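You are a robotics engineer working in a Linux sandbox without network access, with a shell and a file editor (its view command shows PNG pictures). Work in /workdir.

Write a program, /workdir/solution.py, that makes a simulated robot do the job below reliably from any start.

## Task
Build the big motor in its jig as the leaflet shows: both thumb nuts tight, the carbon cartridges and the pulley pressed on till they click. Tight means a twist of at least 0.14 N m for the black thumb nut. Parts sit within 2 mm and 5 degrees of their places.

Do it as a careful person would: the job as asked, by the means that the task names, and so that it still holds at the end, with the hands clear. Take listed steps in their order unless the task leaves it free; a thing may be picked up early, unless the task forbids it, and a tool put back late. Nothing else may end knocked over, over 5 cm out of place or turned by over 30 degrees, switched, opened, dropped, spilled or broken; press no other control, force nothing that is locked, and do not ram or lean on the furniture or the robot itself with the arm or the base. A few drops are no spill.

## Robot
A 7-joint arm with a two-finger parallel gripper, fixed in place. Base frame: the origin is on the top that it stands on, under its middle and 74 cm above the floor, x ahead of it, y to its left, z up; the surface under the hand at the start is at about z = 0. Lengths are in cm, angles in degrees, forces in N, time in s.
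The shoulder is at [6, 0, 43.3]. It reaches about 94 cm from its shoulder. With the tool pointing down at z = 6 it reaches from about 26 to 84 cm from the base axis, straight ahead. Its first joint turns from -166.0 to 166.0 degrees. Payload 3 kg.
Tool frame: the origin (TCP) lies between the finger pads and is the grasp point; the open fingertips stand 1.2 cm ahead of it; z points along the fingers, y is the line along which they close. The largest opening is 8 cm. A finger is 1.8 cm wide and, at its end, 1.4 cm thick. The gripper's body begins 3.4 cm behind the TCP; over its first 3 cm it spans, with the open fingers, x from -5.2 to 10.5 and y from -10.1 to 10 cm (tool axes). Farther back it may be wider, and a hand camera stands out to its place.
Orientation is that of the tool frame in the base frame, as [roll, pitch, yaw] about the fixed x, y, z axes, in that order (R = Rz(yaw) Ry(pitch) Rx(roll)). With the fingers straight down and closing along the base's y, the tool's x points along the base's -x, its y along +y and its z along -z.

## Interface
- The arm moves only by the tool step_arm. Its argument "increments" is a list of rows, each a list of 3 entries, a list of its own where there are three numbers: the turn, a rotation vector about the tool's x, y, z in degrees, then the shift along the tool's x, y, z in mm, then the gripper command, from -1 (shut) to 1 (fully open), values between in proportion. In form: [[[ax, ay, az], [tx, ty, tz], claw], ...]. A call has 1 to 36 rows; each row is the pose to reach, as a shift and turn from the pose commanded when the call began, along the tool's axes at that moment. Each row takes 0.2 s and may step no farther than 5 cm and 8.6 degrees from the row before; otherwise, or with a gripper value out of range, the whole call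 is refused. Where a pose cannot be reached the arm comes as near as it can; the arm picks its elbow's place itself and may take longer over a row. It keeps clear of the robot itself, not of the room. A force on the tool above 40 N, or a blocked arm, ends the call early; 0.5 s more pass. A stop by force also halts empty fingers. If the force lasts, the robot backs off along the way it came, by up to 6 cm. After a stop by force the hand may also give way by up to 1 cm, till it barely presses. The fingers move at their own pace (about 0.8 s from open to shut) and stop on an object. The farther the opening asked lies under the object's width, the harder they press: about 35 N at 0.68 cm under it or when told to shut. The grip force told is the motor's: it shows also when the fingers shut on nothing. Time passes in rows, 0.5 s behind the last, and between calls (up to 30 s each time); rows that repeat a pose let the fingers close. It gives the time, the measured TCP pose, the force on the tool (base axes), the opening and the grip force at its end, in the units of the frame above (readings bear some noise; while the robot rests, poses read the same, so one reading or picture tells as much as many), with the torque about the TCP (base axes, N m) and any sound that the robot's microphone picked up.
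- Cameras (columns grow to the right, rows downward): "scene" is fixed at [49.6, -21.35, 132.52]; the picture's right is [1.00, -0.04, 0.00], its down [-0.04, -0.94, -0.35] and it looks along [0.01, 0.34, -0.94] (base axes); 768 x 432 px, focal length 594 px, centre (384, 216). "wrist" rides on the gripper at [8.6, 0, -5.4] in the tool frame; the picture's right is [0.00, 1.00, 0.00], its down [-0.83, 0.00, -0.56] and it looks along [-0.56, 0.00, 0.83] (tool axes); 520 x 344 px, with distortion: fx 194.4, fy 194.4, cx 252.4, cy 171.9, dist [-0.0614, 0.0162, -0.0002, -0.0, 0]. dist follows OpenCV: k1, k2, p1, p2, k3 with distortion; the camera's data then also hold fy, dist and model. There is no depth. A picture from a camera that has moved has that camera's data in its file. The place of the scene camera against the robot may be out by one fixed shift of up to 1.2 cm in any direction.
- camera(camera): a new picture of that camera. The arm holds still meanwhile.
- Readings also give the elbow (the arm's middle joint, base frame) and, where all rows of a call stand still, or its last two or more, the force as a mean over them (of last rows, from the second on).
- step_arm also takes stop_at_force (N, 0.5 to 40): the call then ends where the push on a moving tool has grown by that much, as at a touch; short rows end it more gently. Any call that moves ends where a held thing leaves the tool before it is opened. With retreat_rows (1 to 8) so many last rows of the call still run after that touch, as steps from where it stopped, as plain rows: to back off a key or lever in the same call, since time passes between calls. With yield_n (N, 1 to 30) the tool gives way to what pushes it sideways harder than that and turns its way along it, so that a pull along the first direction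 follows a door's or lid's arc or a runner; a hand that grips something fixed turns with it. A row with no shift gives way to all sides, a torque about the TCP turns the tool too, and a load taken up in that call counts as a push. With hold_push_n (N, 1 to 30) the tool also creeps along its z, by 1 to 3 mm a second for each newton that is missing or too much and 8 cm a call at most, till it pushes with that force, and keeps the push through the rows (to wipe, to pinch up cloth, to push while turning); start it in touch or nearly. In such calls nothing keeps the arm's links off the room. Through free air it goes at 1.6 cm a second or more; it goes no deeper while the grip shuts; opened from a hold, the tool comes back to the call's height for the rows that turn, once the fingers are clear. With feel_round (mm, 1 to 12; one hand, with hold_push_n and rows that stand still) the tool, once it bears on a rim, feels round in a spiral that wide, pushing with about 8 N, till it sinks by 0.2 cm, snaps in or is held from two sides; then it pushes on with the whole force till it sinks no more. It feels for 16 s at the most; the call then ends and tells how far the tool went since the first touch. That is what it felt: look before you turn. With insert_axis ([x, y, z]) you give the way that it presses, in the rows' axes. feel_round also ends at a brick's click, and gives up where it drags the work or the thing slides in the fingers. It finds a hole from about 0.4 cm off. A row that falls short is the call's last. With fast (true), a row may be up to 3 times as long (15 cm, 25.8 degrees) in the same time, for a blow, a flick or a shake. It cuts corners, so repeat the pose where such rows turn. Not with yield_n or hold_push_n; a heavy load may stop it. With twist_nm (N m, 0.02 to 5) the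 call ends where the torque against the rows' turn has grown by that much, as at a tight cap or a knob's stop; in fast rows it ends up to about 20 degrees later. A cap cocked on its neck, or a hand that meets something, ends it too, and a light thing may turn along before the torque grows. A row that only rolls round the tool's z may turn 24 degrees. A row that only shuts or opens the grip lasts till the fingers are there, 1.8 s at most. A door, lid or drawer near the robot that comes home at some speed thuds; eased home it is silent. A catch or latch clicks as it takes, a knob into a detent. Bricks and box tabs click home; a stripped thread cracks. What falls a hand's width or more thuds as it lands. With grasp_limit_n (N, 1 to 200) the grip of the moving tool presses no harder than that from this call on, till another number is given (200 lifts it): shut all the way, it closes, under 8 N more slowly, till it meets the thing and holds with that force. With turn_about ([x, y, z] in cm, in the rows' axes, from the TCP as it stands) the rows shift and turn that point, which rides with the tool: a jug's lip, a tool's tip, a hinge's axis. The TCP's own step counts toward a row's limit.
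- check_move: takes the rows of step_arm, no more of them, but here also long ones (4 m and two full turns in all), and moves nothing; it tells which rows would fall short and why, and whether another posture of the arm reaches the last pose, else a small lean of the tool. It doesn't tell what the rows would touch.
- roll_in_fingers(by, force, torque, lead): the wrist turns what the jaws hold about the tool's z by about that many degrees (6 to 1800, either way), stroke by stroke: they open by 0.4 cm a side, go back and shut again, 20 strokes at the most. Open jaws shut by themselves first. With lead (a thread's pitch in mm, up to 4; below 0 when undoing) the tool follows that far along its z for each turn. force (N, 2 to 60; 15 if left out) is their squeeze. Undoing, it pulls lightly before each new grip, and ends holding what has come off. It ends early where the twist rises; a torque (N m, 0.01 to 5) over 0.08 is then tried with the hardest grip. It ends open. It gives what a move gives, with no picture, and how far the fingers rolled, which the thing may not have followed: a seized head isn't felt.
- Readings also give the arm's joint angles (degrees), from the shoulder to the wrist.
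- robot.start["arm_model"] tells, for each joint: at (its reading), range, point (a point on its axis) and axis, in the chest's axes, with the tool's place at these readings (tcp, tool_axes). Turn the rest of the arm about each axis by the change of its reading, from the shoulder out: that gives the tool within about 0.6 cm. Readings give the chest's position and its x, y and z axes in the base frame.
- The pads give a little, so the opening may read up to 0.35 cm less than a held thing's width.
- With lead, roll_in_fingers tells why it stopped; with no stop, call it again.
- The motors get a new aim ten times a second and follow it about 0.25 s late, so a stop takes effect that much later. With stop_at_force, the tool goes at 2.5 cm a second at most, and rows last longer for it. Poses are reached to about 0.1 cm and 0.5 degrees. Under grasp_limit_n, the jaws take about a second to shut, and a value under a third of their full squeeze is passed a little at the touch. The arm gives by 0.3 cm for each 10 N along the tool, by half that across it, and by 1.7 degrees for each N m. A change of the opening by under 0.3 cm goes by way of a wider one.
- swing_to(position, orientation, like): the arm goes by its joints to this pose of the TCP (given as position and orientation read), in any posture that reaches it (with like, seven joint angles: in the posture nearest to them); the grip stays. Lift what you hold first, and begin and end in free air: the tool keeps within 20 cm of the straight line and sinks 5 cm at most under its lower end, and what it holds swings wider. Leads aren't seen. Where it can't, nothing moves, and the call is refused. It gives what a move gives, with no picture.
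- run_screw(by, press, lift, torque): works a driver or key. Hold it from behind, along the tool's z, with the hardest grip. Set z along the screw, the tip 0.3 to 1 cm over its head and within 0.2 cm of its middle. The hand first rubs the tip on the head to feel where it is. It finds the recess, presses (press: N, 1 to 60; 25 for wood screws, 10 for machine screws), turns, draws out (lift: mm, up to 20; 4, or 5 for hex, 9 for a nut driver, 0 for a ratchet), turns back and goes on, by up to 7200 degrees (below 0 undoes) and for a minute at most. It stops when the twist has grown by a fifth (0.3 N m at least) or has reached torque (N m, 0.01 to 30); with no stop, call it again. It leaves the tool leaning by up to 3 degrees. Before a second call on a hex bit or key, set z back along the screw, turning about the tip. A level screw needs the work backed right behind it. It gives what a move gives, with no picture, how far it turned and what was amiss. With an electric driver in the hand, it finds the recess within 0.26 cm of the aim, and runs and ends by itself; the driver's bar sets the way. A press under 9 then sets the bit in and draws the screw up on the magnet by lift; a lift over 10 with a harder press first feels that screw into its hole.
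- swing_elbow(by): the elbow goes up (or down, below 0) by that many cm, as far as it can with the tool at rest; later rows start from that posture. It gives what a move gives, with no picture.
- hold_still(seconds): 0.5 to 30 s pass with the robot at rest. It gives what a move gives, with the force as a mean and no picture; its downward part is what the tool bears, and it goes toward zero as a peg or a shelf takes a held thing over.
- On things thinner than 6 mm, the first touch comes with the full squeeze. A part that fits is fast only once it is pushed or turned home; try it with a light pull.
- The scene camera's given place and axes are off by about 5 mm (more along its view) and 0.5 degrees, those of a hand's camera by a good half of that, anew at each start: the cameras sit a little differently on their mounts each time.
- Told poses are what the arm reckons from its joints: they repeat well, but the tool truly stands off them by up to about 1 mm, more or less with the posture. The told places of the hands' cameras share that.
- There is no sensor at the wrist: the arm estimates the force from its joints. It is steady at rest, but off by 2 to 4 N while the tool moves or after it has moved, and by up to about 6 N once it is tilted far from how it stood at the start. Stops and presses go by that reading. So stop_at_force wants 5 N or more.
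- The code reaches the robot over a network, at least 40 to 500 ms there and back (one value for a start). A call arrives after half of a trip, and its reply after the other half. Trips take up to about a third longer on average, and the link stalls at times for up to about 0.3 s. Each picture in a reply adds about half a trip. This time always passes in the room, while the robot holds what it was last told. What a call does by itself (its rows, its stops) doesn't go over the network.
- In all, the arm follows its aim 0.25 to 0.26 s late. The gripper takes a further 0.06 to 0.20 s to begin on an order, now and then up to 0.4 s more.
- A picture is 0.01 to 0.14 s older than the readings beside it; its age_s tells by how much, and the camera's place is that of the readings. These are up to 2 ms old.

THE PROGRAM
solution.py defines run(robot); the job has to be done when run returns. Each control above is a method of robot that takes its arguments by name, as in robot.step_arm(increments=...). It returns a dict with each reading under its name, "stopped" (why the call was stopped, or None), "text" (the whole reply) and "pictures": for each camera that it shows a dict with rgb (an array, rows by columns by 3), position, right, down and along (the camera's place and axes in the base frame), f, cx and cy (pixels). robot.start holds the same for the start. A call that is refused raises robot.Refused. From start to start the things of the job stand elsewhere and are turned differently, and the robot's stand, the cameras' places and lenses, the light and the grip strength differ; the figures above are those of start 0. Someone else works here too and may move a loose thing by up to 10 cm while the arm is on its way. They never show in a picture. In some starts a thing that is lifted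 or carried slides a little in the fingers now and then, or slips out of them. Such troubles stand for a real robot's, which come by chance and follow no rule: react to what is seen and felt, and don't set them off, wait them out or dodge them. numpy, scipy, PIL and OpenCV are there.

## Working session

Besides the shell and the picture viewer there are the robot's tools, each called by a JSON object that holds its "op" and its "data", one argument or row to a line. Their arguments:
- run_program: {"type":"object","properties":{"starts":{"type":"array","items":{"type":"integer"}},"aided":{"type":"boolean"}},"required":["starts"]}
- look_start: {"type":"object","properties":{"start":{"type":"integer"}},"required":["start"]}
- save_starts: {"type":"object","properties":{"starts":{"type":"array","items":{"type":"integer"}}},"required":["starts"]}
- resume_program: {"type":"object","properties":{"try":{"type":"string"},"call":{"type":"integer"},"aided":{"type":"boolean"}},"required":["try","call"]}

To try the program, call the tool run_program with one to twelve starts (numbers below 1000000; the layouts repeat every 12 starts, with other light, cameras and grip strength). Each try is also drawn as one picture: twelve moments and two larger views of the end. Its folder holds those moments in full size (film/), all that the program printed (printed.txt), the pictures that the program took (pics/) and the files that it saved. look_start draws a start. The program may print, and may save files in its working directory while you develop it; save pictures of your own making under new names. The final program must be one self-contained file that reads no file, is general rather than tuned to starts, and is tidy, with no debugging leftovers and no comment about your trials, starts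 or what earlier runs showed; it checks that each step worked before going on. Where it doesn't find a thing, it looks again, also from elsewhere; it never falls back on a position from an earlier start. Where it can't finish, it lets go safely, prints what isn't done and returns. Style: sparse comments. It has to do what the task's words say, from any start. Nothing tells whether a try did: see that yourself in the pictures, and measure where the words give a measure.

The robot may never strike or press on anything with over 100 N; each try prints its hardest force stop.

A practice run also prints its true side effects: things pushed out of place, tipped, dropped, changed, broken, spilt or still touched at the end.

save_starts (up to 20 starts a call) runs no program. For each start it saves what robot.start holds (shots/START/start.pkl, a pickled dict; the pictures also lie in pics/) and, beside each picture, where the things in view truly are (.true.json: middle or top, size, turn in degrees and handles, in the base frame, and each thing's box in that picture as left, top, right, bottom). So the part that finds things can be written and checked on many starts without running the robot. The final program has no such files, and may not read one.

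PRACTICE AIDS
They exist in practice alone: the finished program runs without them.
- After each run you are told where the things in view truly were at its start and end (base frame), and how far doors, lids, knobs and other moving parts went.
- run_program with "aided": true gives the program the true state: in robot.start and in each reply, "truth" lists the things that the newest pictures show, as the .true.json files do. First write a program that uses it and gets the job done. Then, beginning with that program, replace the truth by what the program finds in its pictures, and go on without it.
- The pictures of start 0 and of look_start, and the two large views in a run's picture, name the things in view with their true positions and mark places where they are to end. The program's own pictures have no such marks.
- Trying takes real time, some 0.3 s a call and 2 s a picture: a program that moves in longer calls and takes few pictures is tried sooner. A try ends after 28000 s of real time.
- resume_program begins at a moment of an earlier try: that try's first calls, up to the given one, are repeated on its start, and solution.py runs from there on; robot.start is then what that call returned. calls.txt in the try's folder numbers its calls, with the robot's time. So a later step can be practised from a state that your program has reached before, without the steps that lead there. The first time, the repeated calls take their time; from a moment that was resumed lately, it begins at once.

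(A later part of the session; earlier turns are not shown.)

```bash
cd /workdir && cat src/h_build.py | sed -n 1,420p
```

```text
# ---------------------------------------------------------------- keeping track of the parts

class Lookout:
    SHIFTS = [(-.35, [6]), (0, [3, 6, 9, 12, 15, 19, 24]), (.25, [4, 8, 14, 24]),
              (.5, [6, 14, 24]), (.75, [6]), (1, [6])]

    def __init__(self, arm):
        self.arm, self.room, self.leads = arm, arm.room, []

    def see(self, point, distance, yaw, pitch):
        """A list with the view of this point, empty if there is no way to get one."""
        if self.arm.wound():
            self.arm.unwind()
        goal = self.arm.vantage(point, distance, yaw, pitch)
        if goal is None:
            return []
        self.arm.opening = 8.
        self.arm.travel(goal, exact=False)
        return [self.arm.look()]

    def find_jig(self):
        arm, room, views = self.arm, self.room, []
        for azimuths in ((-15, 25), (5, -50), (60, 95), (-85, -20)):
            for azimuth in azimuths:
                R = pointing(azimuth, 30)
                eye = arm.kinematics.shoulder * (1, 1, 0) + rot(Z * azimuth) @ (45, 0, 60)
                arm.travel(Pose(eye - R @ arm.lens.p, R), exact=False)
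                views.append(arm.look())
            found = find_jig(views)
            if found:
                room.set_jig(found[0])
                room.wood, azimuth = found[1], arm.kinematics.polar(room.jig)[0]
                close = [view for yaw, pitch, distance in ((150, 25, 19), (100, 0, 17), (50, 30, 20), (0, 5, 17),
                                                           (-50, 25, 17), (-90, 0, 17))
                         for view in self.see(room.jig(Z * 4), distance, azimuth + yaw, pitch)]
                jig = close and calibrate(close, room.jig, arm.lens, room.before(room.fixed[0]))
                if jig:
                    room.set_jig(jig)
                    return close
        raise Trouble("the jig wasn't found")

    def survey(self, turn=0, views=(), afresh=False):
        jig, views = self.room.jig, list(views)
        for x, y in ((-27, -7), (-9, -7), (9, -7), (28, -7), (28, 12), (9, 12), (-9, 12), (-27, 12)):
            views += self.see(jig((x, y, BOARD_TOP)), 24, jig.yaw + 90 + turn, 20)
        if afresh:
            self.room.parts = [k for k in self.room.parts if k.fitted]
        self.notice(views)

    def forget(self, thing, place):
        self.room.parts.remove(thing)
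        self.leads.append(place)

    def notice(self, views, least=.12):
        """Forget the loose parts that these views show to be gone, and search them for any that are missing."""
        finder = Finder(self.room, views)
        for thing in self.room.loose():
            if finder.nearest(thing.middle):
                finder.single_out(thing)
                if finder.judge(thing).seen > .7 and thing.quality < least:
                    note(' gone', thing.kind.name, thing.middle, thing.quality, thing.seen)  #dev
                    self.forget(thing, thing.middle)
        if any(map(self.room.lacks, KIT)):
            finder.cover()
            for thing in finder.search():
                note(' found', thing.kind.name, thing.middle, angle(thing.pose.axis, Z), thing.quality)  #dev
                self.leads = [k for k in self.leads if norm((k - thing.middle)[:2]) > 11]

    def follow_leads(self):
        """Look round the places where parts were last seen."""
        while self.leads and any(map(self.room.lacks, KIT)):
            spot = self.leads.pop() * (1, 1, 0) + Z * BOARD_TOP
            azimuth = self.arm.kinematics.polar(Pose(spot))[0]
            self.notice([view for yaw in (70, 0) for view in self.see(spot, 24, azimuth + yaw, 15)])
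        self.leads = []

    def find(self, kind):
        if self.room.lacks(kind) and self.room.suspects(kind):
            self.hunt(kind)
        self.follow_leads()
        if {k.doubtful for k in self.room.loose(kind)} == {True}:
            self.survey(30)
        for turn in (-60, 50, -150):
            if not self.room.loose(kind):
                self.survey(turn, afresh=turn == 50)
            if not self.room.loose(kind):
                self.hunt(kind, turn / 3)
        if not self.room.loose(kind):
            raise Lost(f"no {kind.name} was found")
        return min(self.room.loose(kind), key=lambda k: norm(k.middle - self.room.jig.p) + 100 * k.misses)

    def examine(self, thing, views, lenient=False):
        """Correct a part's pose from close views, the last of which has to show it; tells whether it does.
        A lenient look allows for glare, which can take a part's colour."""
        self.notice(views[-1:], -.25 if lenient else .12)
        if thing not in self.room.parts:
            return False
        finder, others = Finder(self.room, views), self.room.before(thing)
        finder.single_out(thing)
        self.room.parts.remove(thing)
        best = finder.study(thing)
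        pose = refine(thing.shape, best.pose, views[-1:], [.07, .07, .02, .1, .1, 1], others=others,
                      reaches=(2, 1.5, 1.5))
        hits = agreement(thing.shape, pose, views[-1:], others)
        note(' exam', pose.p - thing.pose.p, 'tilt', angle(pose.axis, Z), 'q', best.quality, 'h', best.share, hits.sum() / (len(hits) + 1e-9), len(hits), 'last', pose.p - best.pose.p)  #dev
        if best.quality < .12 or hits.sum() < .25 * len(hits):
            self.leads.append(thing.middle)
            return False
        thing.pose, thing.hits, thing.quality = pose, best.hits, best.quality
        self.room.parts.append(thing)
        return True

    def anchor(self, view, *without):
        """The jig as this view shows it."""
        room = self.room
        members = [(k.shape, room.jig.inv() @ k.pose) for k in room.parts if k.fitted and k not in without]
        others = [room.fixed[1], *without] + ([self.arm.load()] if room.held else [])
        return refine(Group([(BELL, Pose())] + members, Z * 6), room.jig, [view], [.08, .08, .04, .05, .05, .3],
                      others=lambda _: others, reaches=(2.5, 2, 1.5))

    def check_grip(self, view):
        """Find how the held part sits in the fingers, allowing for its having slid or swung."""
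        tool, load = self.arm.tool, self.arm.load()
        others, (across, closing, _) = self.room.before(load), tool.R.T
        down, colouring = unit(closing * closing[2] - Z), Colouring(view, load, others(view))

        def fit(pose, spread, prior=None):
            return refine(load.shape, pose, [view], spread, tool.R, others, (3, 2, 1.5, 1.5), prior, .12)

        def merit(pose):
            hits, move = agreement(load.shape, pose, [view], others, .12), pose(load.shape.middle) - load.middle
            slide = move @ down
            doubt = (3 * norm(move - slide * down) ** 2 + max(.1 * min(slide, .3), -.4 * slide)
                     + .01 * pose.gap(load.pose)[1])
            return hits.sum() / (len(hits) + 10) + .8 * colouring.match(pose) - doubt

        poses = [fit(load.pose.moved(k), [.1, .07, .05, .8, 1.5, 2.5], load.pose)
                 for k in (Z * 0, .13 * across, -.13 * across, .1 * closing, -.1 * closing)]
        for slide, swings in self.SHIFTS:
            poses += [fit(load.pose.turned(k * closing, tool(Z * .5)).moved(slide * down), [.1, .05, .15, .6, 3, 1.5])
                      for k in (0, *swings, *np.negative(swings))]
        pose = max(poses, key=merit)
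        note(' inhand', merit(pose), colouring.match(pose), (pose(load.shape.middle) - load.middle) @ tool.R, rotvec(pose.R @ load.pose.R.T) @ tool.R, 'w', self.arm.width)  #dev
        self.arm.in_hand = tool.inv() @ pose
        fitted(self.room.held.kind, pose)  #dev

    def shows_in_place(self, thing, view):
        """Whether the view shows a part at its place in the motor."""
        place, others = self.anchor(view, thing) @ self.room.jig.inv() @ thing.pose, self.room.before(thing)
        poses = [refine(thing.shape, place.moved(Z * k), [view], [.07, .07, .15, 1, 1, 2], others=others)
                 for k in (0, .4, .8)]
        hits = [agreement(thing.shape, k, [view], others) for k in poses]
        shares = [k.sum() / (len(k) + 5) for k in hits]
        note(' verify', len(hits[0]), *[x for p, s in zip(poses, shares) for x in (p.p - place.p, s)], 'q', quality_of(self.room, thing, view))  #dev
        fitted(thing.kind, poses[np.argmax(shares)]); truth_of(self.arm, thing)  #dev
        least = .46 if thing.shape.height > 4 else .35
        return len(hits[0]) >= 32 and shares[0] > max(least, max(shares) - .08) and poses[0].p[2] < place.p[2] + .22

    def confirms(self, thing):
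        """Whether a part has stayed in its place."""
        yaws = self.arm.kinematics.polar(thing.pose)[0] + np.array([110, -40, 35])
        if thing.kind in POLES:
            yaws = heading(self.room.jig.p - thing.middle) + np.array([55, -55, 90, -90])
        others = (view for yaw in yaws for view in self.see(thing.middle, 14, yaw, 15))
        return any(self.shows_in_place(thing, k) for k in itertools.chain([self.arm.look()], others))

    def hunt(self, kind, turn=0):
        """Look for a part that may be caught in any way on the motor. What is found there replaces a doubtful one."""
        room = self.room
        spot, azimuth = room.jig(Z * 6), self.arm.kinematics.polar(room.jig)[0] + turn
        views = [k for yaw in (160, 90, 20, -60) for k in self.see(spot, 17, azimuth + yaw, 10)]
        self.notice(views)
        if room.lacks(kind):
            suspects = room.suspects(kind)
            room.parts = [k for k in room.parts if k not in suspects]
            thing = Finder(room, views).hunt(kind, spot)
            note(' hunt', *([thing.middle, angle(thing.pose.axis, Z), thing.quality, thing.share] if thing else []))  #dev
            if thing:
                thing.misses = sum(k.misses for k in suspects if norm(k.middle - thing.middle) < .7)
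            room.parts += [thing] if thing else suspects


# ---------------------------------------------------------------- fitting one part

class Step:
    """`place` is the part's pose in the jig; it begins to engage at height `entry`. It is let go `short` of its place
    by a hand that leans by `lean` at most or, where that can't be done, by any hand `early` short of it."""
    slack = .2

    def __init__(self, name, kind, place, entry, lean, short=0., early=None):
        self.name, self.kind, self.place, self.entry = name, kind, place, entry - place.p[2]
        self.lean, self.short, self.early = lean, short, short if early is None else early

    def site(self, arm, thing, strict):
        goal = (arm.room.jig @ self.place).moved(Z * (self.short if strict else self.early))
        return Site(arm, thing, self.kind.stances(goal, flips=False), self.lean if strict else 66,
                    plays=(.7,), upward=True)

    def do(self, builder):
        arm, (thing, site, stance) = builder.arm, builder.fetch(self)
        seating = Seating(builder, self, site, stance)
        for _ in range(5):
            seating.align()
            if self.lower(seating):
                break
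        else:
            raise Trouble(f"the {self.kind.name} doesn't go in")
        self.push(seating)
        arm.let_go(seating.stance.opening)
        thing.pose, thing.fitted = arm.room.jig @ self.place, True
        self.finish(seating, thing)
        arm.withdraw()
        if not self.worked(seating, thing):
            builder.lookout.forget(thing, thing.middle)
            builder.lookout.hunt(self.kind)
            raise Trouble(f"the {self.kind.name} isn't in its place")
        return thing

    def lower(self, seating):
        return seating.insert(self.slack)

    def push(self, seating):
        pass

    def finish(self, seating, thing):
        pass

    def worked(self, seating, thing):
        return seating.lookout.confirms(thing)


class PoleStep(Step):
    def lower(self, seating):
        """Land on the outer rim of the slot and rub inward until the piece drops in, by three millimetres."""
        arm, (side, out, _) = seating.arm, seating.goal.R.T
        arm.settle(seating.tool(.65).moved(.22 * out))
        arm.feel(seating.tool(.05).moved(.22 * out), 6, .1)
        landed, level = seating.height(), arm.tool.p[2]
        for shift in (.1, .03, -.04, -.11, -.18, -.25):
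            centre = seating.tool(max(landed - .18, -.1)).moved(shift * out)
            arm.follow([centre.moved(k * side) for k in (0, .15, -.15, 0)], step=.08, hold=1)
            note('  slide', shift, landed, seating.height())  #dev
            if seating.height() < max(landed - .12, .08):
                break
        arm.resync()
        arm.feel(arm.aim.moved(-Z * (seating.height() + .25)), 10, .1)
        note('  drop', level - arm.tool.p[2])  #dev
        return seating.is_down(.3 if level - arm.tool.p[2] > .23 else .12)


class BearingStep(Step):
    slack = .4

    def finish(self, seating, thing):
        seating.press(thing, 1.05, 15)


class ClickStep(Step):
    slack = .65

    def push(self, seating):
        for force in (15, 25) if seating.short < .1 else ():
            if not seating.clicked():
                seating.arm.resync()
                seating.arm.feel(seating.tool(-.8), force, .1)
                note('  push', force, seating.height(), seating.arm.force)  #dev

    def finish(self, seating, thing):
        for force in (25, 34):
            if not seating.clicked():
                seating.press(thing, 0., force)

    def worked(self, seating, thing):
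        return seating.clicked()


class Seating:
    """Brings the held part into its place."""

    def __init__(self, builder, step, site, stance):
        self.arm, self.lookout, self.room, self.step, self.site = builder.arm, builder.lookout, builder.room, step, site
        self.stance, self.jig, self.clicks, self.entered = stance, self.room.jig, self.arm.clicks, False
        self.short, self.offset = stance.pose.p[2] - (self.jig @ step.place).p[2], np.zeros(3)

    @property
    def goal(self):
        return (self.jig @ self.room.jig.inv() @ self.stance.pose).moved(self.offset - Z * self.short)

    def tool(self, height):
        return self.goal.moved(Z * height) @ self.arm.in_hand.inv()

    def height(self):
        return self.arm.load().pose.p[2] - self.goal.p[2]

    def clicked(self):
        return self.arm.clicks > self.clicks

    def sight(self):
        """Find the held part and the motor in one picture, so that the camera's errors cancel."""
        view = self.arm.look()
        self.lookout.check_grip(view)
        self.jig = self.lookout.anchor(view)
        note(' anchor', (self.jig.p - self.room.jig.p) @ self.arm.tool.R, wrap(self.jig.yaw - self.room.jig.yaw))  #dev
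        anchored(self.jig, self.arm)  #dev
        return view

    def follow_shaft(self, view):
        """Until the upper bearing is in, the shaft can lean a little."""
        for shaft in [k for k in self.room.parts if k.fitted and k.kind is ARMATURE]:
            pose, tip = self.jig @ self.room.jig.inv() @ shaft.pose, Z * shaft.shape.height
            others = self.room.before(shaft)(view) + [self.arm.load()]
            seen = refine(shaft.shape, pose, [view], [.04, .04, .03, .5, .5, .1], others=lambda _: others)
            self.offset = (seen(tip) - pose(tip)) * (1, 1, 0)
            note(' shaft', self.offset)  #dev

    def adapt(self):
        """Choose the hand's pose anew if the part has shifted in it."""
        grasp = Grasp(self.arm.in_hand.inv(), self.stance.grasp.hold, self.stance.grasp.overlap)
        shift, turn = grasp.pose.gap(self.stance.grasp.pose)
        if shift > .35 or turn > 5:
            self.site.lean = 70
            self.stance = self.site.stance(grasp)
            if not self.stance:
                raise Trouble(f"the {self.step.kind.name} has slid in the fingers")
            return True
        return False

    def align(self):
        arm, entry = self.arm, self.step.entry
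        top = max(k.pose(k.shape.hull)[:, 2].max() for k in self.room.things() if k.fitted or k.shape is BELL)
        clear = max(top + .9 - self.goal.p[2], entry + .8)
        if not self.entered:
            arm.travel(self.tool(clear))
            view = self.sight()
            if self.adapt():
                arm.travel(self.tool(clear))
                view = self.sight()
        if self.entered or clear > entry + 1.5:
            arm.resync()
            if self.entered:
                arm.go(self.tool(self.height() + .3), step=.5)
            else:
                arm.settle(self.tool(clear))
            arm.reach(self.tool(entry + .8))
            view = self.sight()
        if self.step.kind in (SPACER, BEARING):
            self.follow_shaft(view)
        self.entered = True
        arm.settle(self.tool(entry + .5))
        arm.settle(self.tool(entry + .2))

    def is_down(self, slack):
        self.sight()
        note('  down?', self.height() - self.short, slack)  #dev
        return self.height() < self.short + slack

    def insert(self, slack):
        """Lower the part; where it catches, rub it round in small circles until it goes on."""
        arm, bottom = self.arm, self.short or -.3
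        arm.feel(self.tool(bottom), 7, .2)
        for _ in range(4):
            caught = self.height()
            note('  stop', caught - self.short, arm.force)  #dev
            if caught < self.short + slack:
                break
            for radius, begin in itertools.product((.07, .14, .21), (0, 120, 240)):
                centre = self.tool(caught - .2)
                arm.follow([centre.moved(rot(Z * (begin + k)) @ X * radius) for k in (0, 40, 80, 120)])
                if self.height() < caught - .13:
                    break
            else:
                break
            note('  rubbed', radius, begin)  #dev
            arm.resync()
            arm.feel(arm.aim.moved(Z * (bottom - self.height())), 7, .2)
        return self.is_down(slack)

    def press(self, thing, opening, force):
        """Press on the part's top with the fingertips."""
        arm, top = self.arm, self.goal(Z * thing.shape.height) - self.offset
        goal = upright_hand(arm, top + Z * 1.2, opening, thing)
        arm.shift(Z * max(0., top[2] + 2.3 - arm.tool.p[2]), step=.5)
        if arm.aim.gap(goal)[1] > 4:
            arm.withdraw()
            arm.fingers(opening + 1)
            arm.travel(goal.moved(Z * 3))
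        arm.go(goal.moved(Z * 1.1), step=.5)
        arm.fingers(opening)
        arm.settle(goal.moved(Z * .9))
        arm.feel(goal.moved(-Z * (.2 + force / 30)), force, .1)
        note('  press', arm.tool.p - goal.p, arm.force)  #dev
        arm.shift(Z * .9, step=.5)
        arm.resync()
        arm.fingers(opening + 1)


class Tightening:
    """Runs a thumb nut down its rod in strokes and draws it tight."""
    PITCH, RUN, SWING, STROKE, TWIST = .08, .5, 50., 102., .2

    def __init__(self, name, x):
        self.name, self.kind, self.x = name, NUT, x

    def do(self, builder):
        arm, jig = builder.arm, builder.room.jig
        nut = min((k for k in builder.room.parts if k.fitted and k.kind is NUT),
                  key=lambda k: norm(k.pose.p - jig((self.x, 0, 10))))
        yaw = min((jig.yaw, jig.yaw + 180), key=lambda k: abs(arm.kinematics.polar(Pose(jig.p, pointing(k)))[5] - 45))

        def hand(turn, lift=0.):
            rise = max(0., nut.pose.p[2] - builder.room.jig.p[2] - NUT_SEAT)
            return Pose(jig((self.x, 0, NUT_SEAT + 1.8 + rise + lift)), pointing(yaw - turn))

        arm.opening = 3.
        arm.travel(hand(0, 3.5))
        jig = builder.lookout.anchor(arm.look())
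        arm.go(hand(-self.SWING, 3.5))
        arm.settle(hand(-self.SWING, 1.2))
```

```bash
cd /workdir && cat src/h_build.py | sed -n 420,770p
```

```text
        arm.settle(hand(-self.SWING, 1.2))
        arm.reach(hand(-self.SWING))
        arm.settle(hand(-self.SWING))
        for _ in range(18):
            self.spin(arm, yaw)
            nut.pose = nut.pose.moved(-Z * 3 * self.STROKE / 360 * self.PITCH)
            arm.resync(.5)
            arm.go(hand(-self.SWING))
            if nut.pose.p[2] < builder.room.jig.p[2] + NUT_SEAT - .03 and self.draw_tight(arm, hand):
                break
        else:
            raise Trouble("the thumb nut doesn't come tight")
        nut.pose = builder.room.jig @ at(self.x, 0, NUT_SEAT)
        arm.withdraw()
        return nut

    def spin(self, arm, yaw):
        """Three light strokes; a nut that is down just slips in the fingers."""
        turns, rows = np.linspace(-self.SWING, self.STROKE - self.SWING, 6), []
        for opening, way in ((1.7, turns), (2.7, turns[::-1])) * 3:
            arm.opening = opening
            rows += [arm.row(Pose(arm.aim.p, pointing(yaw - k))) for k in way]
        reply = arm.read(arm.robot.step_arm(increments=rows, grasp_limit_n=200))
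        if reply["stopped"]:
            arm.resync()
            raise Trouble("the fingers met something at the thumb nut")

    def draw_tight(self, arm, hand):
        """One firm stroke. A tight nut stands, prises the pads apart with its corners and resists the twist."""
        def twist(turn):
            arm.go(Pose(arm.aim.p, hand(turn).R), hold=1)
            return arm.reply["ft_torque"][2]

        arm.settle(hand(-self.SWING))
        idle = np.mean([twist(k) for k in (-46, -42, -38, -34)])
        arm.fingers(0, 33.)
        widths, twists, tight = [arm.width], [], False
        for turn in range(-28, 57, 6) if arm.width > 1.5 else ():
            twists.append(twist(turn) - idle)
            widths.append(arm.width)
            tight = arm.width > min(widths) + .04 and np.mean(twists[-3:]) > self.TWIST
            if tight:
                break
        note('  tight', tight, idle, np.array(twists), np.array(widths))  #dev
        arm.fingers(2.7)
        arm.resync(.5)
        if not tight:
            arm.go(hand(-self.SWING))
        return tight


SHAFT_TOP, NUT_SEAT = 12.97, 9.4
STEPS = [BearingStep("lower bearing", BEARING, at(z=2.9), 3.3, 20, .2),
         PoleStep("blue pole piece", BLUE_POLE, at(z=2.8, yaw=180), 3.3, 15),
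         PoleStep("red pole piece", RED_POLE, at(z=2.8), 3.3, 15),
         Step("armature", ARMATURE, at(z=2.05), 5., 50),
         Step("spacer", SPACER, at(z=7.8), SHAFT_TOP, 30, early=4.),
         Step("housing", HOUSING, at(z=2.4), 7.8, 25, 1.45),
         Step("end plate", PLATE, at(z=8.4), ROD_TOP, 25),
         BearingStep("upper bearing", BEARING, at(z=9.4), SHAFT_TOP, 20, .2),
         Step("first thumb nut", NUT, at(-ROD_X, 0, NUT_SEAT + Tightening.RUN), ROD_TOP, 30),
         Step("second thumb nut", NUT, at(ROD_X, 0, NUT_SEAT + Tightening.RUN), ROD_TOP, 30),
         Tightening("first thumb nut tight", -ROD_X),
         Tightening("second thumb nut tight", ROD_X),
         ClickStep("first carbon cartridge", CARTRIDGE, at(0, 2.04, 7.8), 9.4, 30, early=.6),
         ClickStep("second carbon cartridge", CARTRIDGE, at(0, -2.04, 7.8), 9.4, 30, early=.6),
         Step("impeller", IMPELLER, at(z=10.1), SHAFT_TOP, 30, early=1.8),
         ClickStep("pulley", PULLEY, at(z=11.9), SHAFT_TOP, 30, early=.4)]


# ---------------------------------------------------------------- the whole job

class Builder:
    SIDES = (105, -15, 45, 150, -60, 75)

    def __init__(self, robot):
        self.room = Room()
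        self.arm = Arm(robot, self.room)
        self.lookout, self.done, self.failures = Lookout(self.arm), {}, 0

    @property
    def to_do(self):
        return [k for k in STEPS if k not in self.done]

    def options(self, thing, step):
        """Where the part could be taken next, the most welcome first, and whether that is its place in the motor.
        Without a step it is only to be put aside."""
        arm, upright = self.arm, [k for k in thing.kind.stands if k[2, 2] > .9]
        if step:
            yield step.site(arm, thing, True), True
        for rest in upright if thing.moves < 4 or not step else []:
            yield from ((k, False) for k in stages(arm, thing, rest))
        if step:
            yield step.site(arm, thing, False), True
        others = [k for k in thing.kind.rests if not any(np.allclose(k, stand) for stand in thing.kind.stands)]
        for rest in thing.kind.stands[len(upright):] + [k for k in others[::-1] if k[2, 2] < .9]:
            yield from ((k, False) for k in stages(arm, thing, rest))

    def plan(self, thing, step):
        here = Site(self.arm, thing, thing.kind.stances(thing.pose), upward=self.room.off_axis(thing.middle) < .6)
        for site, final in self.options(thing, step):
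            stances = choose(here, site)
            if stances:
                note(' plan', final, 'w', stances[0].grasp.hold.width, 'ov', stances[0].grasp.overlap, *[x for k in stances for x in ('lean', angle(k.tool.axis, -Z) * np.sign(k.tool.R[2, 0]), k.cost)], stances[1].pose.p)  #dev
                return *stances, site, final
        return None

    def drag(self, thing):
        """Press lightly on a part that the fingers can't get round, and draw it to where there is more room."""
        arm, plan = self.arm, way_out(self.arm, thing)
        if not plan:
            raise Trouble(f"the {thing.kind.name} can't be gripped where it is")
        tool, shift = plan
        note(' drag', tool.p, tool.axis, shift)  #dev
        arm.opening = 0.
        arm.travel(tool.moved(Z * 2.5))
        arm.feel(tool.moved(Z * max(-1.2, self.room.floor(thing.middle) + 1.5 - tool.p[2])), 5, .15)
        begin = arm.tool.p
        arm.shift(-Z * .12)
        arm.feel(arm.aim.moved(shift), 15, .3)
        thing.pose = thing.pose.moved((arm.tool.p - begin) * (1, 1, 0))
        note(' dragged', begin - tool.p, arm.tool.p - begin, arm.force)  #dev
        arm.withdraw()

    def hover(self, thing, stance):
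        """Where the hand waits before it goes in."""
        rise = max(2.5, thing.pose(thing.shape.hull)[:, 2].max() - stance.tool.p[2] + 2)
        return stance.tool.moved(stance.way * min(rise / stance.way[2], max(rise, 6.5)))

    def size_up(self, thing):
        """Close views of a part: one if it plainly stands upright, else several. None if they leave doubt."""
        azimuth, views = self.arm.kinematics.polar(thing.pose)[0], []
        for count, pitch in enumerate((15, -10, -10)):
            view = self.lookout.see(thing.middle, 16, azimuth + self.SIDES[(self.failures + count) % 6], pitch)
            if view and all(view[0].camera.gap(k.camera)[0] > 3 for k in views):
                views += view
                if not self.lookout.examine(thing, views):
                    return None
                if thing.share > (.45 if count else .5) and thing.kind.lies(thing.pose) and not self.room.raises(thing):
                    if count or abs(thing.pose.axis[2]) > .99 and not self.failures:
                        break
        if views and thing.share < .42 and thing.quality < .4 and not thing.doubtful:
            note(' weak', thing.share, thing.quality)  #dev
            thing.misses += 1
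            return None
        return views

    def approach(self, thing, step):
        """Look at the part from the side and from where the hand waits; gives the plan, or None to try again."""
        arm, views = self.arm, self.size_up(thing)
        for _ in range(0 if views is None else 3):
            plan = self.plan(thing, step)
            if not plan:
                if thing.misses:
                    self.drag(thing)
                return None
            begin, end, site, final = plan
            arm.opening = min(8., begin.opening + 1.5 * (begin.way[2] > .9))
            arm.travel(self.hover(thing, begin))
            if not self.lookout.examine(thing, views + [arm.look()], lenient=self.failures > 1):
                return None
            planned, begin.pose = begin.pose, thing.kind.nearest(thing.pose, begin.pose)
            if planned.gap(begin.pose)[0] < .35 and planned.gap(begin.pose)[1] < 6:
                return plan
        return None

    def pick(self, thing, stance):
        arm, width = self.arm, stance.grasp.hold.width
        thing.pose, arm.opening = stance.pose, stance.opening
        hover = self.hover(thing, stance)
        arm.go(hover, hold=2)
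        try:
            arm.reach(stance.tool)
            if abs(arm.tool.p - stance.tool.p).max() > .1:
                arm.settle(stance.tool)
            arm.fingers(0, thing.kind.squeeze)
            note(' grip', arm.tool.p - stance.tool.p, arm.width, width, arm.force)  #dev
            if not width - .45 < arm.width < width + .3:
                raise Trouble(f"the fingers missed the {thing.kind.name}")
        except Trouble:
            arm.fingers(stance.opening)
            arm.go(hover, step=1.)
            raise
        arm.take(thing)
        arm.carry(arm.aim.moved(hover.p - stance.tool.p), step=1.5)

    def put_down(self, stance, site):
        arm, thing = self.arm, self.room.held
        above = stance.way * min(3 / stance.way[2], 6.5)
        arm.travel(stance.pose.moved(above) @ arm.in_hand.inv())
        self.lookout.check_grip(arm.look())
        grasp = Grasp(arm.in_hand.inv(), stance.grasp.hold, stance.grasp.overlap)
        if grasp.pose.gap(stance.grasp.pose)[1] > 5:
            stance = site.stance(grasp) or Stance(stance.tool @ arm.in_hand, grasp, stance.opening, stance.way, 0)
            above = stance.way * min(3 / stance.way[2], 6.5)
            arm.travel(stance.pose.moved(above) @ arm.in_hand.inv())
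        goal = stance.pose @ arm.in_hand.inv()
        arm.go(goal.moved(.25 * above), step=1.)
        arm.feel(goal.moved(-Z * .5), 5, .1)
        note(' put', arm.tool.p - goal.p, arm.force)  #dev
        arm.resync()
        thing.pose, thing.moves = arm.load().pose, thing.moves + 1
        arm.let_go(stance.opening)
        arm.shift(self.hover(thing, stance).p - stance.tool.p, step=1.)

    def fetch(self, step):
        """Take the part in a grip that suits its place, putting it down on the way where that is needed."""
        thing = None
        for _ in range(12):
            if thing not in self.room.parts or thing.doubtful:
                thing = self.lookout.find(step.kind)
            try:
                plan = self.approach(thing, step)
                if plan:
                    begin, end, site, final = plan
                    self.pick(thing, begin)
                    self.failures = 0
                    if final:
                        return thing, site, end
                    self.put_down(end, site)
                    continue
            except Trouble:
                self.failures, thing.misses = self.failures + 1, thing.misses + 1
                raise
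            self.failures, thing.misses = self.failures + 1, thing.misses + 1
        raise Trouble(f"the {step.kind.name} couldn't be picked up")

    def put_aside(self, thing, plan):
        begin, end, site, _ = plan
        self.pick(thing, begin)
        self.put_down(end, site)

    def clear_motor(self):
        """Put aside the parts that lie loose on the motor, the last to be fitted first; tells whether there were any."""
        things = [k for kind in list(KIT)[::-1] for k in self.room.loose(kind) if self.room.on_motor(k)]
        for thing in things:
            for _ in range(3):
                if thing in self.room.parts and self.room.on_motor(thing):
                    plan = self.approach(thing, None)
                    self.failures = 0 if plan else self.failures + 1
                    if plan:
                        self.put_aside(thing, plan)
        return bool(things)

    def take_off(self, step):
        thing = self.done[step]
        plan = self.plan(thing, None)
        if not plan:
            raise Trouble(f"the {thing.kind.name} can't be taken off")
        self.arm.opening = plan[0].opening
        self.arm.travel(self.hover(thing, plan[0]))
        self.done.pop(step).fitted = False
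        self.put_aside(thing, plan)

    def check_poles(self):
        """Until the housing is on, a knock can tip a pole piece. It is then fitted anew, as is what stands over it."""
        poles = {step: thing for step, thing in self.done.items() if step.kind in POLES}
        if poles and any(k.kind is HOUSING for k in self.to_do):
            self.lookout.find(self.to_do[0].kind)
            for step, pole in poles.items():
                if not (self.lookout.confirms(pole) or self.clear_motor() and self.lookout.confirms(pole)):
                    print(f"The {step.name} isn't in its place any more.")
                    for above in [k for k in self.done if k.kind in (ARMATURE, SPACER)][::-1]:
                        self.take_off(above)
                    self.lookout.forget(self.done.pop(step), pole.middle)
                    self.lookout.hunt(step.kind)

    def recover(self):
        """Get the hand empty and clear after something went wrong."""
        arm, thing, self.room.held = self.arm, self.room.held, None
        arm.resync()
        arm.go(arm.aim, hold=4)
        dropped, place = thing and arm.width < arm.held_width / 2, arm.tool.p
        if dropped:
            self.lookout.forget(thing, place)
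        else:
            self.room.held = thing
        arm.withdraw()
        if dropped and self.room.off_axis(place) < 8:
            self.lookout.hunt(thing.kind)
        if self.room.held:
            grasp = Grasp(arm.in_hand.inv(), Hold(0, 1, arm.width + .1), 1.)
            for site in (site for rest in thing.kind.stands for site in stages(arm, thing, rest)):
                stance = site.stance(grasp)
                if stance:
                    return self.put_down(stance, site)
            spot = free_spots(arm, thing)[0]
            pose = thing.kind.resting(arm.load().pose.R, spot[:2], self.room.floor(spot))
            self.put_down(Stance(pose, grasp, min(8., arm.width + 1.2), Z, 0), Site(arm, thing, [pose]))

    def set_down(self):
        """The last resort: lower what is held straight down until it rests on something, and let go."""
        arm, thing = self.arm, self.room.held
        arm.resync()
        if thing:
            arm.feel(arm.aim.moved(-Z * arm.aim.p[2]), 8, .4)
            arm.resync()
            self.lookout.forget(thing, arm.tool.p)
            arm.let_go(min(8., arm.width + 1.2))
        arm.withdraw()

    def make_safe(self):
        for way in [self.recover] * 3 + [self.set_down] * 2:
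            try:
                return way()
            except Exception as trouble:
                note('TROUBLE clearing', repr(trouble), '' if isinstance(trouble, Trouble) else traceback.format_exc()[-700:])  #dev
                print(f"While clearing the hand: {trouble}.")

    def build(self):
        """Work through the steps; one that goes wrong is tried again, eight times at most."""
        setbacks, shaken = collections.Counter(), False
        shaken = SHAKEN  #dev
        while self.to_do:
            step = self.to_do[0]
            try:
                mark(self, step)  #dev
                shaken = shaken or audit_wanted(self, step)  #dev
                if shaken:
                    self.check_poles()
                    step, shaken = self.to_do[0], False
                self.done[step] = step.do(self)
            except Exception as trouble:
                print(f"{step.name}: {trouble}.")
                if not isinstance(trouble, Trouble): note('CRASH', traceback.format_exc()[-900:])  #dev
                note('TROUBLE', trouble, self.arm.reply['t'], tail(self.arm.reply), self.arm.reply['joint angles'])  #dev
                self.make_safe()
                setbacks[step], shaken = setbacks[step] + 1, True
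                if setbacks[step] == 8 or isinstance(trouble, Lost):
                    return


def run(robot):
    builder = Builder(robot)
    try:
        builder.lookout.survey(views=builder.lookout.find_jig())
        builder.build()
        builder.arm.withdraw(CEILING + 12)
    except (Trouble, robot.Refused) as trouble:
        print(f"Stopped: {trouble}.")
        builder.make_safe()
    print("Not done: " + ", ".join(k.name for k in builder.to_do) if builder.to_do else "The motor is built.")
```

```bash
cd /workdir && cat src/f_arm.py
```

```text
# ---------------------------------------------------------------- the arm

DOWN = np.diag([-1., 1., -1.])
CEILING, SWING_HEIGHT = 14.8, 36.


def pointing(yaw, pitch=0.):
    """Tool axes, fingers down. The camera looks toward `yaw`; a positive pitch raises the camera's side."""
    return rot(Z * yaw) @ DOWN @ rot(Y * pitch)


def floats(v):
    return [float(k) for k in v]


class Trouble(Exception):
    pass


class Lost(Trouble):
    pass


class Kinematics:
    REST = np.array([0., 10., 0., 110., 0., 60., -45.])
    ELBOW = (30., 170.)

    def __init__(self, start):
        model, chest = start["arm_model"], np.array(start["chest position"])
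        self.zero, self.range = np.array(model["at"]), np.array(model["range"])
        self.points, self.axes = np.array(model["point"]) + chest, unit(model["axis"])
        self.tool = Pose(model["tcp"] + chest, Rotation.from_euler("xyz", start["orientation"], True).as_matrix())
        self.shoulder, self.solved = self.points[1], {}
        self.longest, self.shortest = (norm(self.forward(np.r_[self.REST[:3], k, self.REST[4:]])[1][5] - self.shoulder)
                                       for k in self.ELBOW)
        wrist = self.tool.local(self.points[5])
        self.wrist_back, self.wrist_side = -wrist[2], norm(wrist[:2])

    def forward(self, q):
        R, p, points, axes = np.eye(3), np.zeros(3), np.zeros((7, 3)), np.zeros((7, 3))
        for k in range(7):
            points[k], axes[k] = R @ self.points[k] + p, R @ self.axes[k]
            turn = rot(axes[k] * (q[k] - self.zero[k]))
            R, p = turn @ R, points[k] + turn @ (p - points[k])
        return Pose(p, R) @ self.tool, points, axes

    def slack(self, p, axis):
        """How much farther the arm could stretch or fold with the tool at p."""
        arm = p - self.wrist_back * axis - self.shoulder
        along = np.sum(arm * axis, -1)
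        span = np.hypot(along, np.sqrt(np.sum(arm * arm, -1) - along ** 2) - self.wrist_side)
        return np.minimum(self.longest - span, span - self.shortest)

    def eased(self, pose):
        """The pose, leant just enough that the arm has slack."""
        side = unit(np.cross(Z, pose.p - self.shoulder)) * (1 if norm(pose.p - self.shoulder) < 60 else -1)
        leant = (pose.turned(side * k) for k in range(0, 50, 2))
        return next((k for k in leant if self.slack(k.p, k.axis) > 0), pose)

    def polar(self, pose):
        """Azimuth and radius about the shoulder, height, lean, and the twist within the last joint's span."""
        out = pose.p - self.shoulder
        R = rot(Z * -heading(out)) @ pose.R
        lean = turn_onto(-Z, R[:, 2])
        twist = wrap(heading(-(lean.T @ R)[:, 0]) - 45) + 45
        return np.array([heading(out), norm(out[:2]), pose.p[2], *rotvec(lean)[:2], twist])

    def from_polar(self, v):
        turn = rot(Z * v[0])
        return Pose(self.shoulder * (1, 1, 0) + turn @ (v[1], 0, v[2]), turn @ rot((*v[3:5], 0)) @ pointing(v[5]))

    def solve(self, goal, margin=6.):
        key = (*np.round(goal.p), *np.round(goal.R[:, 1:] * 25).flat)
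        if key not in self.solved:
            self.solved[key] = self.descend(goal, margin) if self.slack(goal.p, goal.axis) > 0 else None
        return self.solved[key]

    def descend(self, goal, margin):
        azimuth, *_, twist = self.polar(goal)
        q, ease = self.REST + [azimuth, 0, 0, 0, 0, 0, 45 - twist], np.array([1, 1, .5, 1, 1, 1, 1])
        lo, hi = self.range[:, 0] + margin, self.range[:, 1] - margin
        lo[3], hi[3] = self.ELBOW
        for _ in range(30):
            q = np.clip(q, lo, hi)
            pose, points, axes = self.forward(q)
            error = np.r_[goal.p - pose.p, 20 * np.radians(rotvec(goal.R @ pose.R.T))]
            if norm(error) < .1:
                return q
            J = np.vstack([np.cross(axes, pose.p - points).T, 20 * axes.T]) * ease
            for _ in range(2):
                step = J.T @ np.linalg.solve(J @ J.T + (1 + .5 * norm(error)) * np.eye(6), error)
                J = J * ~(((q <= lo) & (step < 0)) | ((q >= hi) & (step > 0)))
            step = np.degrees(step) * ease
            if np.abs(step).max() < .02:
                break
            q = q + step * min(1, 25 / np.abs(step).max())
        return None


class Arm:
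    def __init__(self, robot, room):
        self.robot, self.room, self.kinematics = robot, room, Kinematics(robot.start)
        self.clicks, self.in_hand, self.held_width = 0, None, 0.
        self.read(robot.start)
        self.aim, self.opening, self.squeeze = self.tool, self.width, 15.
        camera = robot.start["pictures"]["wrist"]
        axes = Rotation.from_matrix(np.column_stack([camera[k] for k in ("right", "down", "along")])).as_matrix()
        self.lens = self.tool.inv() @ Pose(camera["position"], axes)

    def read(self, reply):
        self.reply = reply
        self.tool = Pose(reply["position"], Rotation.from_euler("xyz", reply["orientation"], True).as_matrix())
        self.width, self.force = reply["grip_width"], np.array(reply["wrist_force"])
        self.clicks += any(k in str(reply.get("heard")) for k in ("snap", "click"))
        return reply

    def row(self, pose):
        step = self.aim.inv() @ pose
        return [floats(rotvec(step.R)), floats(step.p * 10), float(np.clip(self.opening / 4 - 1, -1, 1))]

    def rows(self, poses, step=4., turn=8.):
        path, last = [], self.aim
        for pose in poses:
            far, round_ = last.gap(pose)
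            rolls = far < 1e-3 and angle(last.axis, pose.axis) < .01
            n = max(1, int(np.ceil(max(far / step, round_ / (turn * (2.5 if rolls else 1))) - 1e-6)))
            path += [last.toward(pose, (k + 1) / n) for k in range(n)]
            last = pose
        return path

    def follow(self, poses, step=4., turn=8., hold=0, **options):
        """Go through the poses in rows; tells why the arm stopped short, or None."""
        path = self.rows(poses, step, turn) + [poses[-1]] * hold
        for k in range(0, len(path), 36):
            rows, begin = path[k:k + 36], self.aim
            reply = self.read(self.robot.step_arm(increments=[self.row(p) for p in rows],
                                                  grasp_limit_n=self.squeeze, **options))
            short = "out of reach" in reply["text"] and "out of reach"
            self.aim, way = rows[-1], rows[-1].p - begin.p
            if "row's line" in reply["text"] and len(poses) == 1 and norm(way) > 1e-3:
                self.aim = begin.toward(rows[-1], (self.tool.p - begin.p) @ way / (way @ way))
            elif reply["stopped"] or short or "commanded pose" in reply["text"] or "hold_push_n" in options:
                self.aim = self.tool
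            if self.room.held and not self.opening and (self.width < self.held_width / 2
                                                        or "left the" in str(reply["stopped"])):
                raise Trouble(f"the {self.room.held.kind.name} slipped out of the fingers")
            if reply["stopped"] or short:
                return reply["stopped"] or short
        return None

    def go(self, pose, **options):
        return self.follow([pose], **options)

    def shift(self, by, **options):
        return self.go(self.aim.moved(by), **options)

    def fingers(self, opening, squeeze=None):
        self.opening, self.squeeze = opening, squeeze or self.squeeze
        self.go(self.aim, hold=0 if opening else 2)

    def feel(self, pose, force, step):
        """Go toward the pose until the push has grown by this force."""
        return self.go(pose, step=step, stop_at_force=force)

    def reach(self, pose):
        """Go to a pose near things, stopping at a touch."""
        for _ in range(2):
            self.go(pose, step=.5, stop_at_force=8, hold=1)
            if norm(self.tool.p - pose.p) < .3:
                return
            self.resync()
        raise Trouble("the hand met something on its way")

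    def settle(self, pose):
        for _ in range(3):
            stop = self.go(pose, step=.5, hold=1, stop_at_force=12)
            error = self.tool.p - pose.p
            if stop or norm(error * (1, 1, .35)) < .04:
                return
            self.aim = self.aim.moved(.8 * error)

    def carry(self, pose, **options):
        stop = self.go(pose, **options)
        if stop:
            raise Trouble(f"the arm was stopped ({stop})")

    def take(self, thing):
        self.room.held, self.in_hand, self.held_width = thing, self.tool.inv() @ thing.pose, self.width
        thing.misses = 0

    def load(self):
        return Thing(self.room.held.shape, self.tool @ self.in_hand)

    def let_go(self, opening):
        self.room.held = None
        self.fingers(opening)
        self.go(self.aim)

    def withdraw(self, ceiling=CEILING):
        """Rise clear of everything, and open the fingers if they are empty."""
        high = self.overhead(self.aim, ceiling)
        self.shift(Z * min(2.5, high.p[2] - self.aim.p[2]), step=1.)
        self.follow(self.shaft(self.aim, high) + [high])
        if not self.room.held:
            self.opening = 8.
        self.go(self.aim, hold=1)

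    def look(self):
        picture = self.robot.camera(camera="wrist")["pictures"]["wrist"]
        return View(picture, self.tool, self.width, self.lens)

    def overhead(self, pose, ceiling=CEILING):
        """The pose, raised until the hand and what it holds are above everything."""
        corners = [finger_corners(8), BODY_CORNERS] + ([self.in_hand(self.room.held.shape.hull)]
                                                       if self.room.held else [])
        raised = pose
        for _ in range(2):
            rise = max(0., ceiling - raised(np.vstack(corners))[:, 2].min())
            raised = self.kinematics.eased(Pose(raised.p + Z * rise, pose.R))
        return raised

    def shaft(self, low, high):
        """The way straight up between two poses, without them."""
        shares = np.arange(2, high.p[2] - low.p[2] - 1, 2) / max(high.p[2] - low.p[2], 1)
        path = [self.kinematics.eased(Pose(low.p + k * (high.p - low.p), low.R)) for k in shares]
        return path if low.gap(high)[1] > .1 else []

    def arch(self, begin, end):
        a, b = self.kinematics.polar(begin), self.kinematics.polar(end)
        sweep = np.radians(abs(b[0] - a[0])) * max(a[1], b[1])
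        length, turn = np.hypot(sweep, norm(b[1:3] - a[1:3])), abs(b[0] - a[0] + b[5] - a[5]) + norm(b[3:5] - a[3:5])
        n = int(max(length / 4, turn / 7.5)) + 1
        bulge = min(max(0., 32 - (a[1] + b[1]) / 2), sweep / 2)
        return [self.kinematics.from_polar(a + s * (b - a) + np.eye(6)[1] * bulge * 4 * s * (1 - s))
                for s in np.arange(1, n + 1) / n]

    def leeway(self, path):
        middle = np.mean([k.p for k in path], 0)
        obstacles = Obstacles(self.room, middle, 20 + max(norm(k.p - middle) for k in path))
        width, held = max(self.width, self.opening), self.room.held
        gaps = [min(obstacles.ground(k, width), *obstacles.gaps(k, width)) for k in path]
        if held:
            poses = [k @ self.in_hand for k in path]
            corners = [k(held.shape.hull) for k in poses]
            gaps = np.min([gaps, [obstacles.room_for(held.shape, k) for k in poses],
                           [(k[:, 2] - self.room.floor(k, 1)).min() for k in corners]], 0)
        return np.array(gaps)

    def route(self, goal):
        direct = [self.kinematics.eased(k) for k in self.arch(self.aim, goal)]
        if self.aim.gap(goal)[0] < 15 and self.leeway(self.rows(direct, 1, 4)).min() > 1.7:
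            return direct
        for ceiling in (CEILING, CEILING + 6, CEILING + 14):
            begin, end = self.overhead(self.aim, ceiling), self.overhead(goal, ceiling)
            above = [self.overhead(k, ceiling) for k in self.arch(begin, end)]
            if self.leeway(above).min() > 1:
                break
        return (self.shaft(self.aim, begin) + [begin] * (begin.gap(self.aim)[0] > .05) + above
                + self.shaft(goal, end)[::-1] + [goal] * (end.gap(goal)[0] > 0))

    def travel(self, goal, exact=True):
        for again in range(3):
            if again == 2 or self.wound() and (again or not self.room.held):
                self.unwind()
            stop = self.follow(self.route(goal), step=4.8, turn=8.4, hold=1)
            shift, turn = self.tool.gap(goal)
            if stop and stop != "out of reach":
                break
            if shift < .7 and turn < 3:
                return self.resync(.5)
            note('  short', shift, turn, tail(self.reply), self.reply['joint angles'])  #dev
            self.resync()
            if not exact and shift < 8:
                return self.go(self.aim, hold=1)
        raise Trouble(f"the arm didn't get there ({stop or 'it fell short'})")

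    def wound(self):
        return bool((np.abs(self.reply["joint angles"])[[2, 4]] > (72, 115)).any())

    def unwind(self):
        """Rise high, at last in an arc about the shoulder, and swing the joints back into their usual posture."""
        kinematics, opening = self.kinematics, self.opening
        joints = np.array(self.reply["joint angles"])  #dev
        self.withdraw()
        self.opening = opening
        self.resync()
        side, path = unit(np.cross(self.tool.p - kinematics.shoulder, Z)), [self.tool]
        while path[-1].p[2] < SWING_HEIGHT:
            path.append(path[-1].turned(4 * side, kinematics.shoulder))
        self.follow(path, hold=1)
        goal = kinematics.from_polar([kinematics.polar(self.tool)[0], 44, SWING_HEIGHT, 0, 0, 45])
        wound, usual = np.array(self.reply["joint angles"]), kinematics.descend(goal, 6)
        if self.tool.p[2] > SWING_HEIGHT - 6 and not self.swing(usual):
            for posture in np.linspace(wound, usual, 9)[1:]:
                self.swing(posture)
        note('  swung', joints, self.reply['joint angles'], self.tool.gap(goal), tail(self.reply))  #dev
        self.resync()

    def swing(self, posture):
        """Go to these joint angles, if that keeps the tool high; tells whether the arm went."""
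        pose = self.kinematics.forward(posture)[0]
        if pose.p[2] > SWING_HEIGHT - 10:
            with contextlib.suppress(self.robot.Refused):
                angles = Rotation.from_matrix(pose.R).as_euler("xyz", True)
                self.read(self.robot.swing_to(position=floats(pose.p), orientation=floats(angles),
                                              like=floats(posture)))
                return True
        return False

    def resync(self, share=1.):
        """Rows count from the commanded pose, which isn't told: in free air it is near the measured one."""
        self.aim = self.aim.toward(self.tool, share)

    def vantage(self, target, distance, yaw, pitch):
        """A free and reachable pose, as near to the wish as can be, from which the camera sees the target."""
        obstacles = Obstacles(self.room, target, 45)
        changes = itertools.product((0, 20, -20, 45, -45, 70, -70, 100, -100, 140, -140, 180),
                                    (0, 12, -15, -30, -45, -60), (0, 3, 6, 10))
        for turn, tip, back in sorted(changes, key=lambda k: abs(k[0]) / 25 + abs(k[1]) / 12 + k[2] / 3):
            R = pointing(yaw + turn, pitch + tip)
            pose = Pose(target - R @ (self.lens.p + (distance + back) * self.lens.axis), R)
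            if (self.kinematics.slack(pose.p, pose.axis) > 3 and obstacles.ground(pose, 8) > 1.7
                    and min(obstacles.gaps(pose, 8, Z * np.arange(0, 10, 2)[:, None])) > 1.5
                    and not STAND.hides(target[None], pose(self.lens.p), .5)[0]
                    and self.kinematics.solve(pose) is not None and self.reaches(pose)):
                return pose
        return None

    def reaches(self, pose):
        path = self.arch(self.aim, self.overhead(pose))
        rows = path[::-1][::max(4, len(path) // 8)][::-1] + [pose]
        return "fall short" not in self.robot.check_move(increments=[self.row(k) for k in rows])["text"]
```

```bash
cd /workdir && ls runs/036_125* 2>/dev/null | head -20; ls runs | tail -3; d=$(ls -d runs/036*125* 2>/dev/null | head -1); echo $d; grep -n -m40 "" $d/log.txt | sed -n 1,45p | cut -c1-220
```

```text
toy6_1
toy6_4
toy9_2
runs/036_start125
1:jig [51.02 25.47 -0.02] 0.52 0.68 [8.73 -0.07 -5.34] #7
2: found ball bearing [38.48 20.85 2.95] 0.01 0.76 #15
3: found ball bearing [63.63 21.04 2.94] 0.01 0.76 #15
4: found end plate [73.06 30.44 2.48] 0.03 0.78 #15
5: found motor housing [21.94 36.98 4.81] 0.03 0.57 #15
6: found red pole piece [23.37 25.66 3.90] 0.01 0.77 #15
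7: found impeller [86.91 20.54 2.67] 0.01 0.68 #15
8: found blue pole piece [43.30 39.17 3.90] 0.02 0.76 #15
9: found thumb nut [56.24 34.69 2.49] 179.99 0.67 #15
10: found thumb nut [56.39 40.30 2.48] 180.00 0.66 #15
11: found pulley [56.32 16.77 2.51] 0.00 0.84 #15
12: found carbon cartridge [47.33 37.25 3.29] 0.04 0.81 #15
13: found brass spacer [51.99 19.25 2.58] 0.00 0.77 #15
14: found carbon cartridge [49.09 44.84 3.31] 0.01 0.69 #15
15: found armature [26.88 16.66 7.27] 0.03 0.45 #15
16:STEP 0 lower bearing call 46 t 66.30 cpu 35.20 MB 262 [60, 17, 6, 140, -14, 43, -12] #15
17:  study 0.62 0.60 0.67 0.67 False 2 #16
18: exam [-0.11 -0.06 -0.00] tilt 0.01 q 0.94 h 0.62 0.65 131 last [-0.02 -0.01 0.00] #16
19:  study 0.62 0.61 0.62 0.60 False 2 #17
20: exam [-0.01 -0.03 0.01] tilt 0.02 q 0.87 h 0.62 0.61 131 last [-0.00 -0.01 -0.00] #17
21:  study 0.60 0.59 0.61 0.59 False 2 #18
22: exam [0.01 0.03 0.01] tilt 0.01 q 0.78 h 0.60 0.57 133 last [0.00 0.01 0.00] #18
23: plan True w 2.20 ov 0.39 lean 0.01 0.02 lean 0.00 3.44 [51.02 25.47 3.08] #18
24:  study 0.56 0.54 0.57 0.55 False 2 #19
25: exam [0.03 0.04 0.02] tilt 0.02 q 0.76 h 0.56 0.59 169 last [0.03 0.03 0.00] #19
26: grip [-0.05 -0.02 0.01] 2.09 2.20 [-1.30 0.90 0.90] #19
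27: inhand 1.05 0.59 [-0.02 0.02 -0.01] [0.02 0.37 -0.01] w 2.09 #20
28: anchor [-0.03 -0.03 0.01] -0.15 #20
29: inhand 0.96 0.45 [0.01 -0.01 -0.01] [0.13 -0.21 -0.01] w 2.09 #21
30: anchor [-0.03 -0.00 -0.01] -0.05 #21
31:  stop 0.09 [2.10 0.00 3.20] #21
32: inhand 0.86 0.42 [0.01 0.01 -0.01] [0.03 -0.16 -0.01] w 2.09 #22
33: anchor [-0.05 0.02 -0.03] -0.19 #22
34:  down? 0.08 0.40 #22
35:   STOPPED stops so far: 1, the hardest at 40 N | stopped in row 1: the force on the tool passed its limit at 40 N (the readings are from after the stop); the commanded pose is now the measured one #22
36:  press [-0.01 0.02 0.04] [-1.90 0.20 1.70] #22
37: verify 109 [0.01 0.01 0.02] 0.60 [-0.05 -0.04 0.28] 0.58 [-0.01 -0.00 0.79] 0.41 q [0.00 0.00] #23
38:STEP 1 blue pole piece call 90 t 165.00 cpu 46.08 MB 262 [28, 24, 2, 133, -2, 23, -10] #23
39: exam [0.12 0.03 -0.01] tilt 0.03 q 0.80 h 0.76 0.75 118 last [0.00 0.02 0.00] #24
40: plan True w 0.77 ov 1.20 lean 0.03 0.02 lean 0.00 0.56 [51.02 25.47 2.78] #24
```

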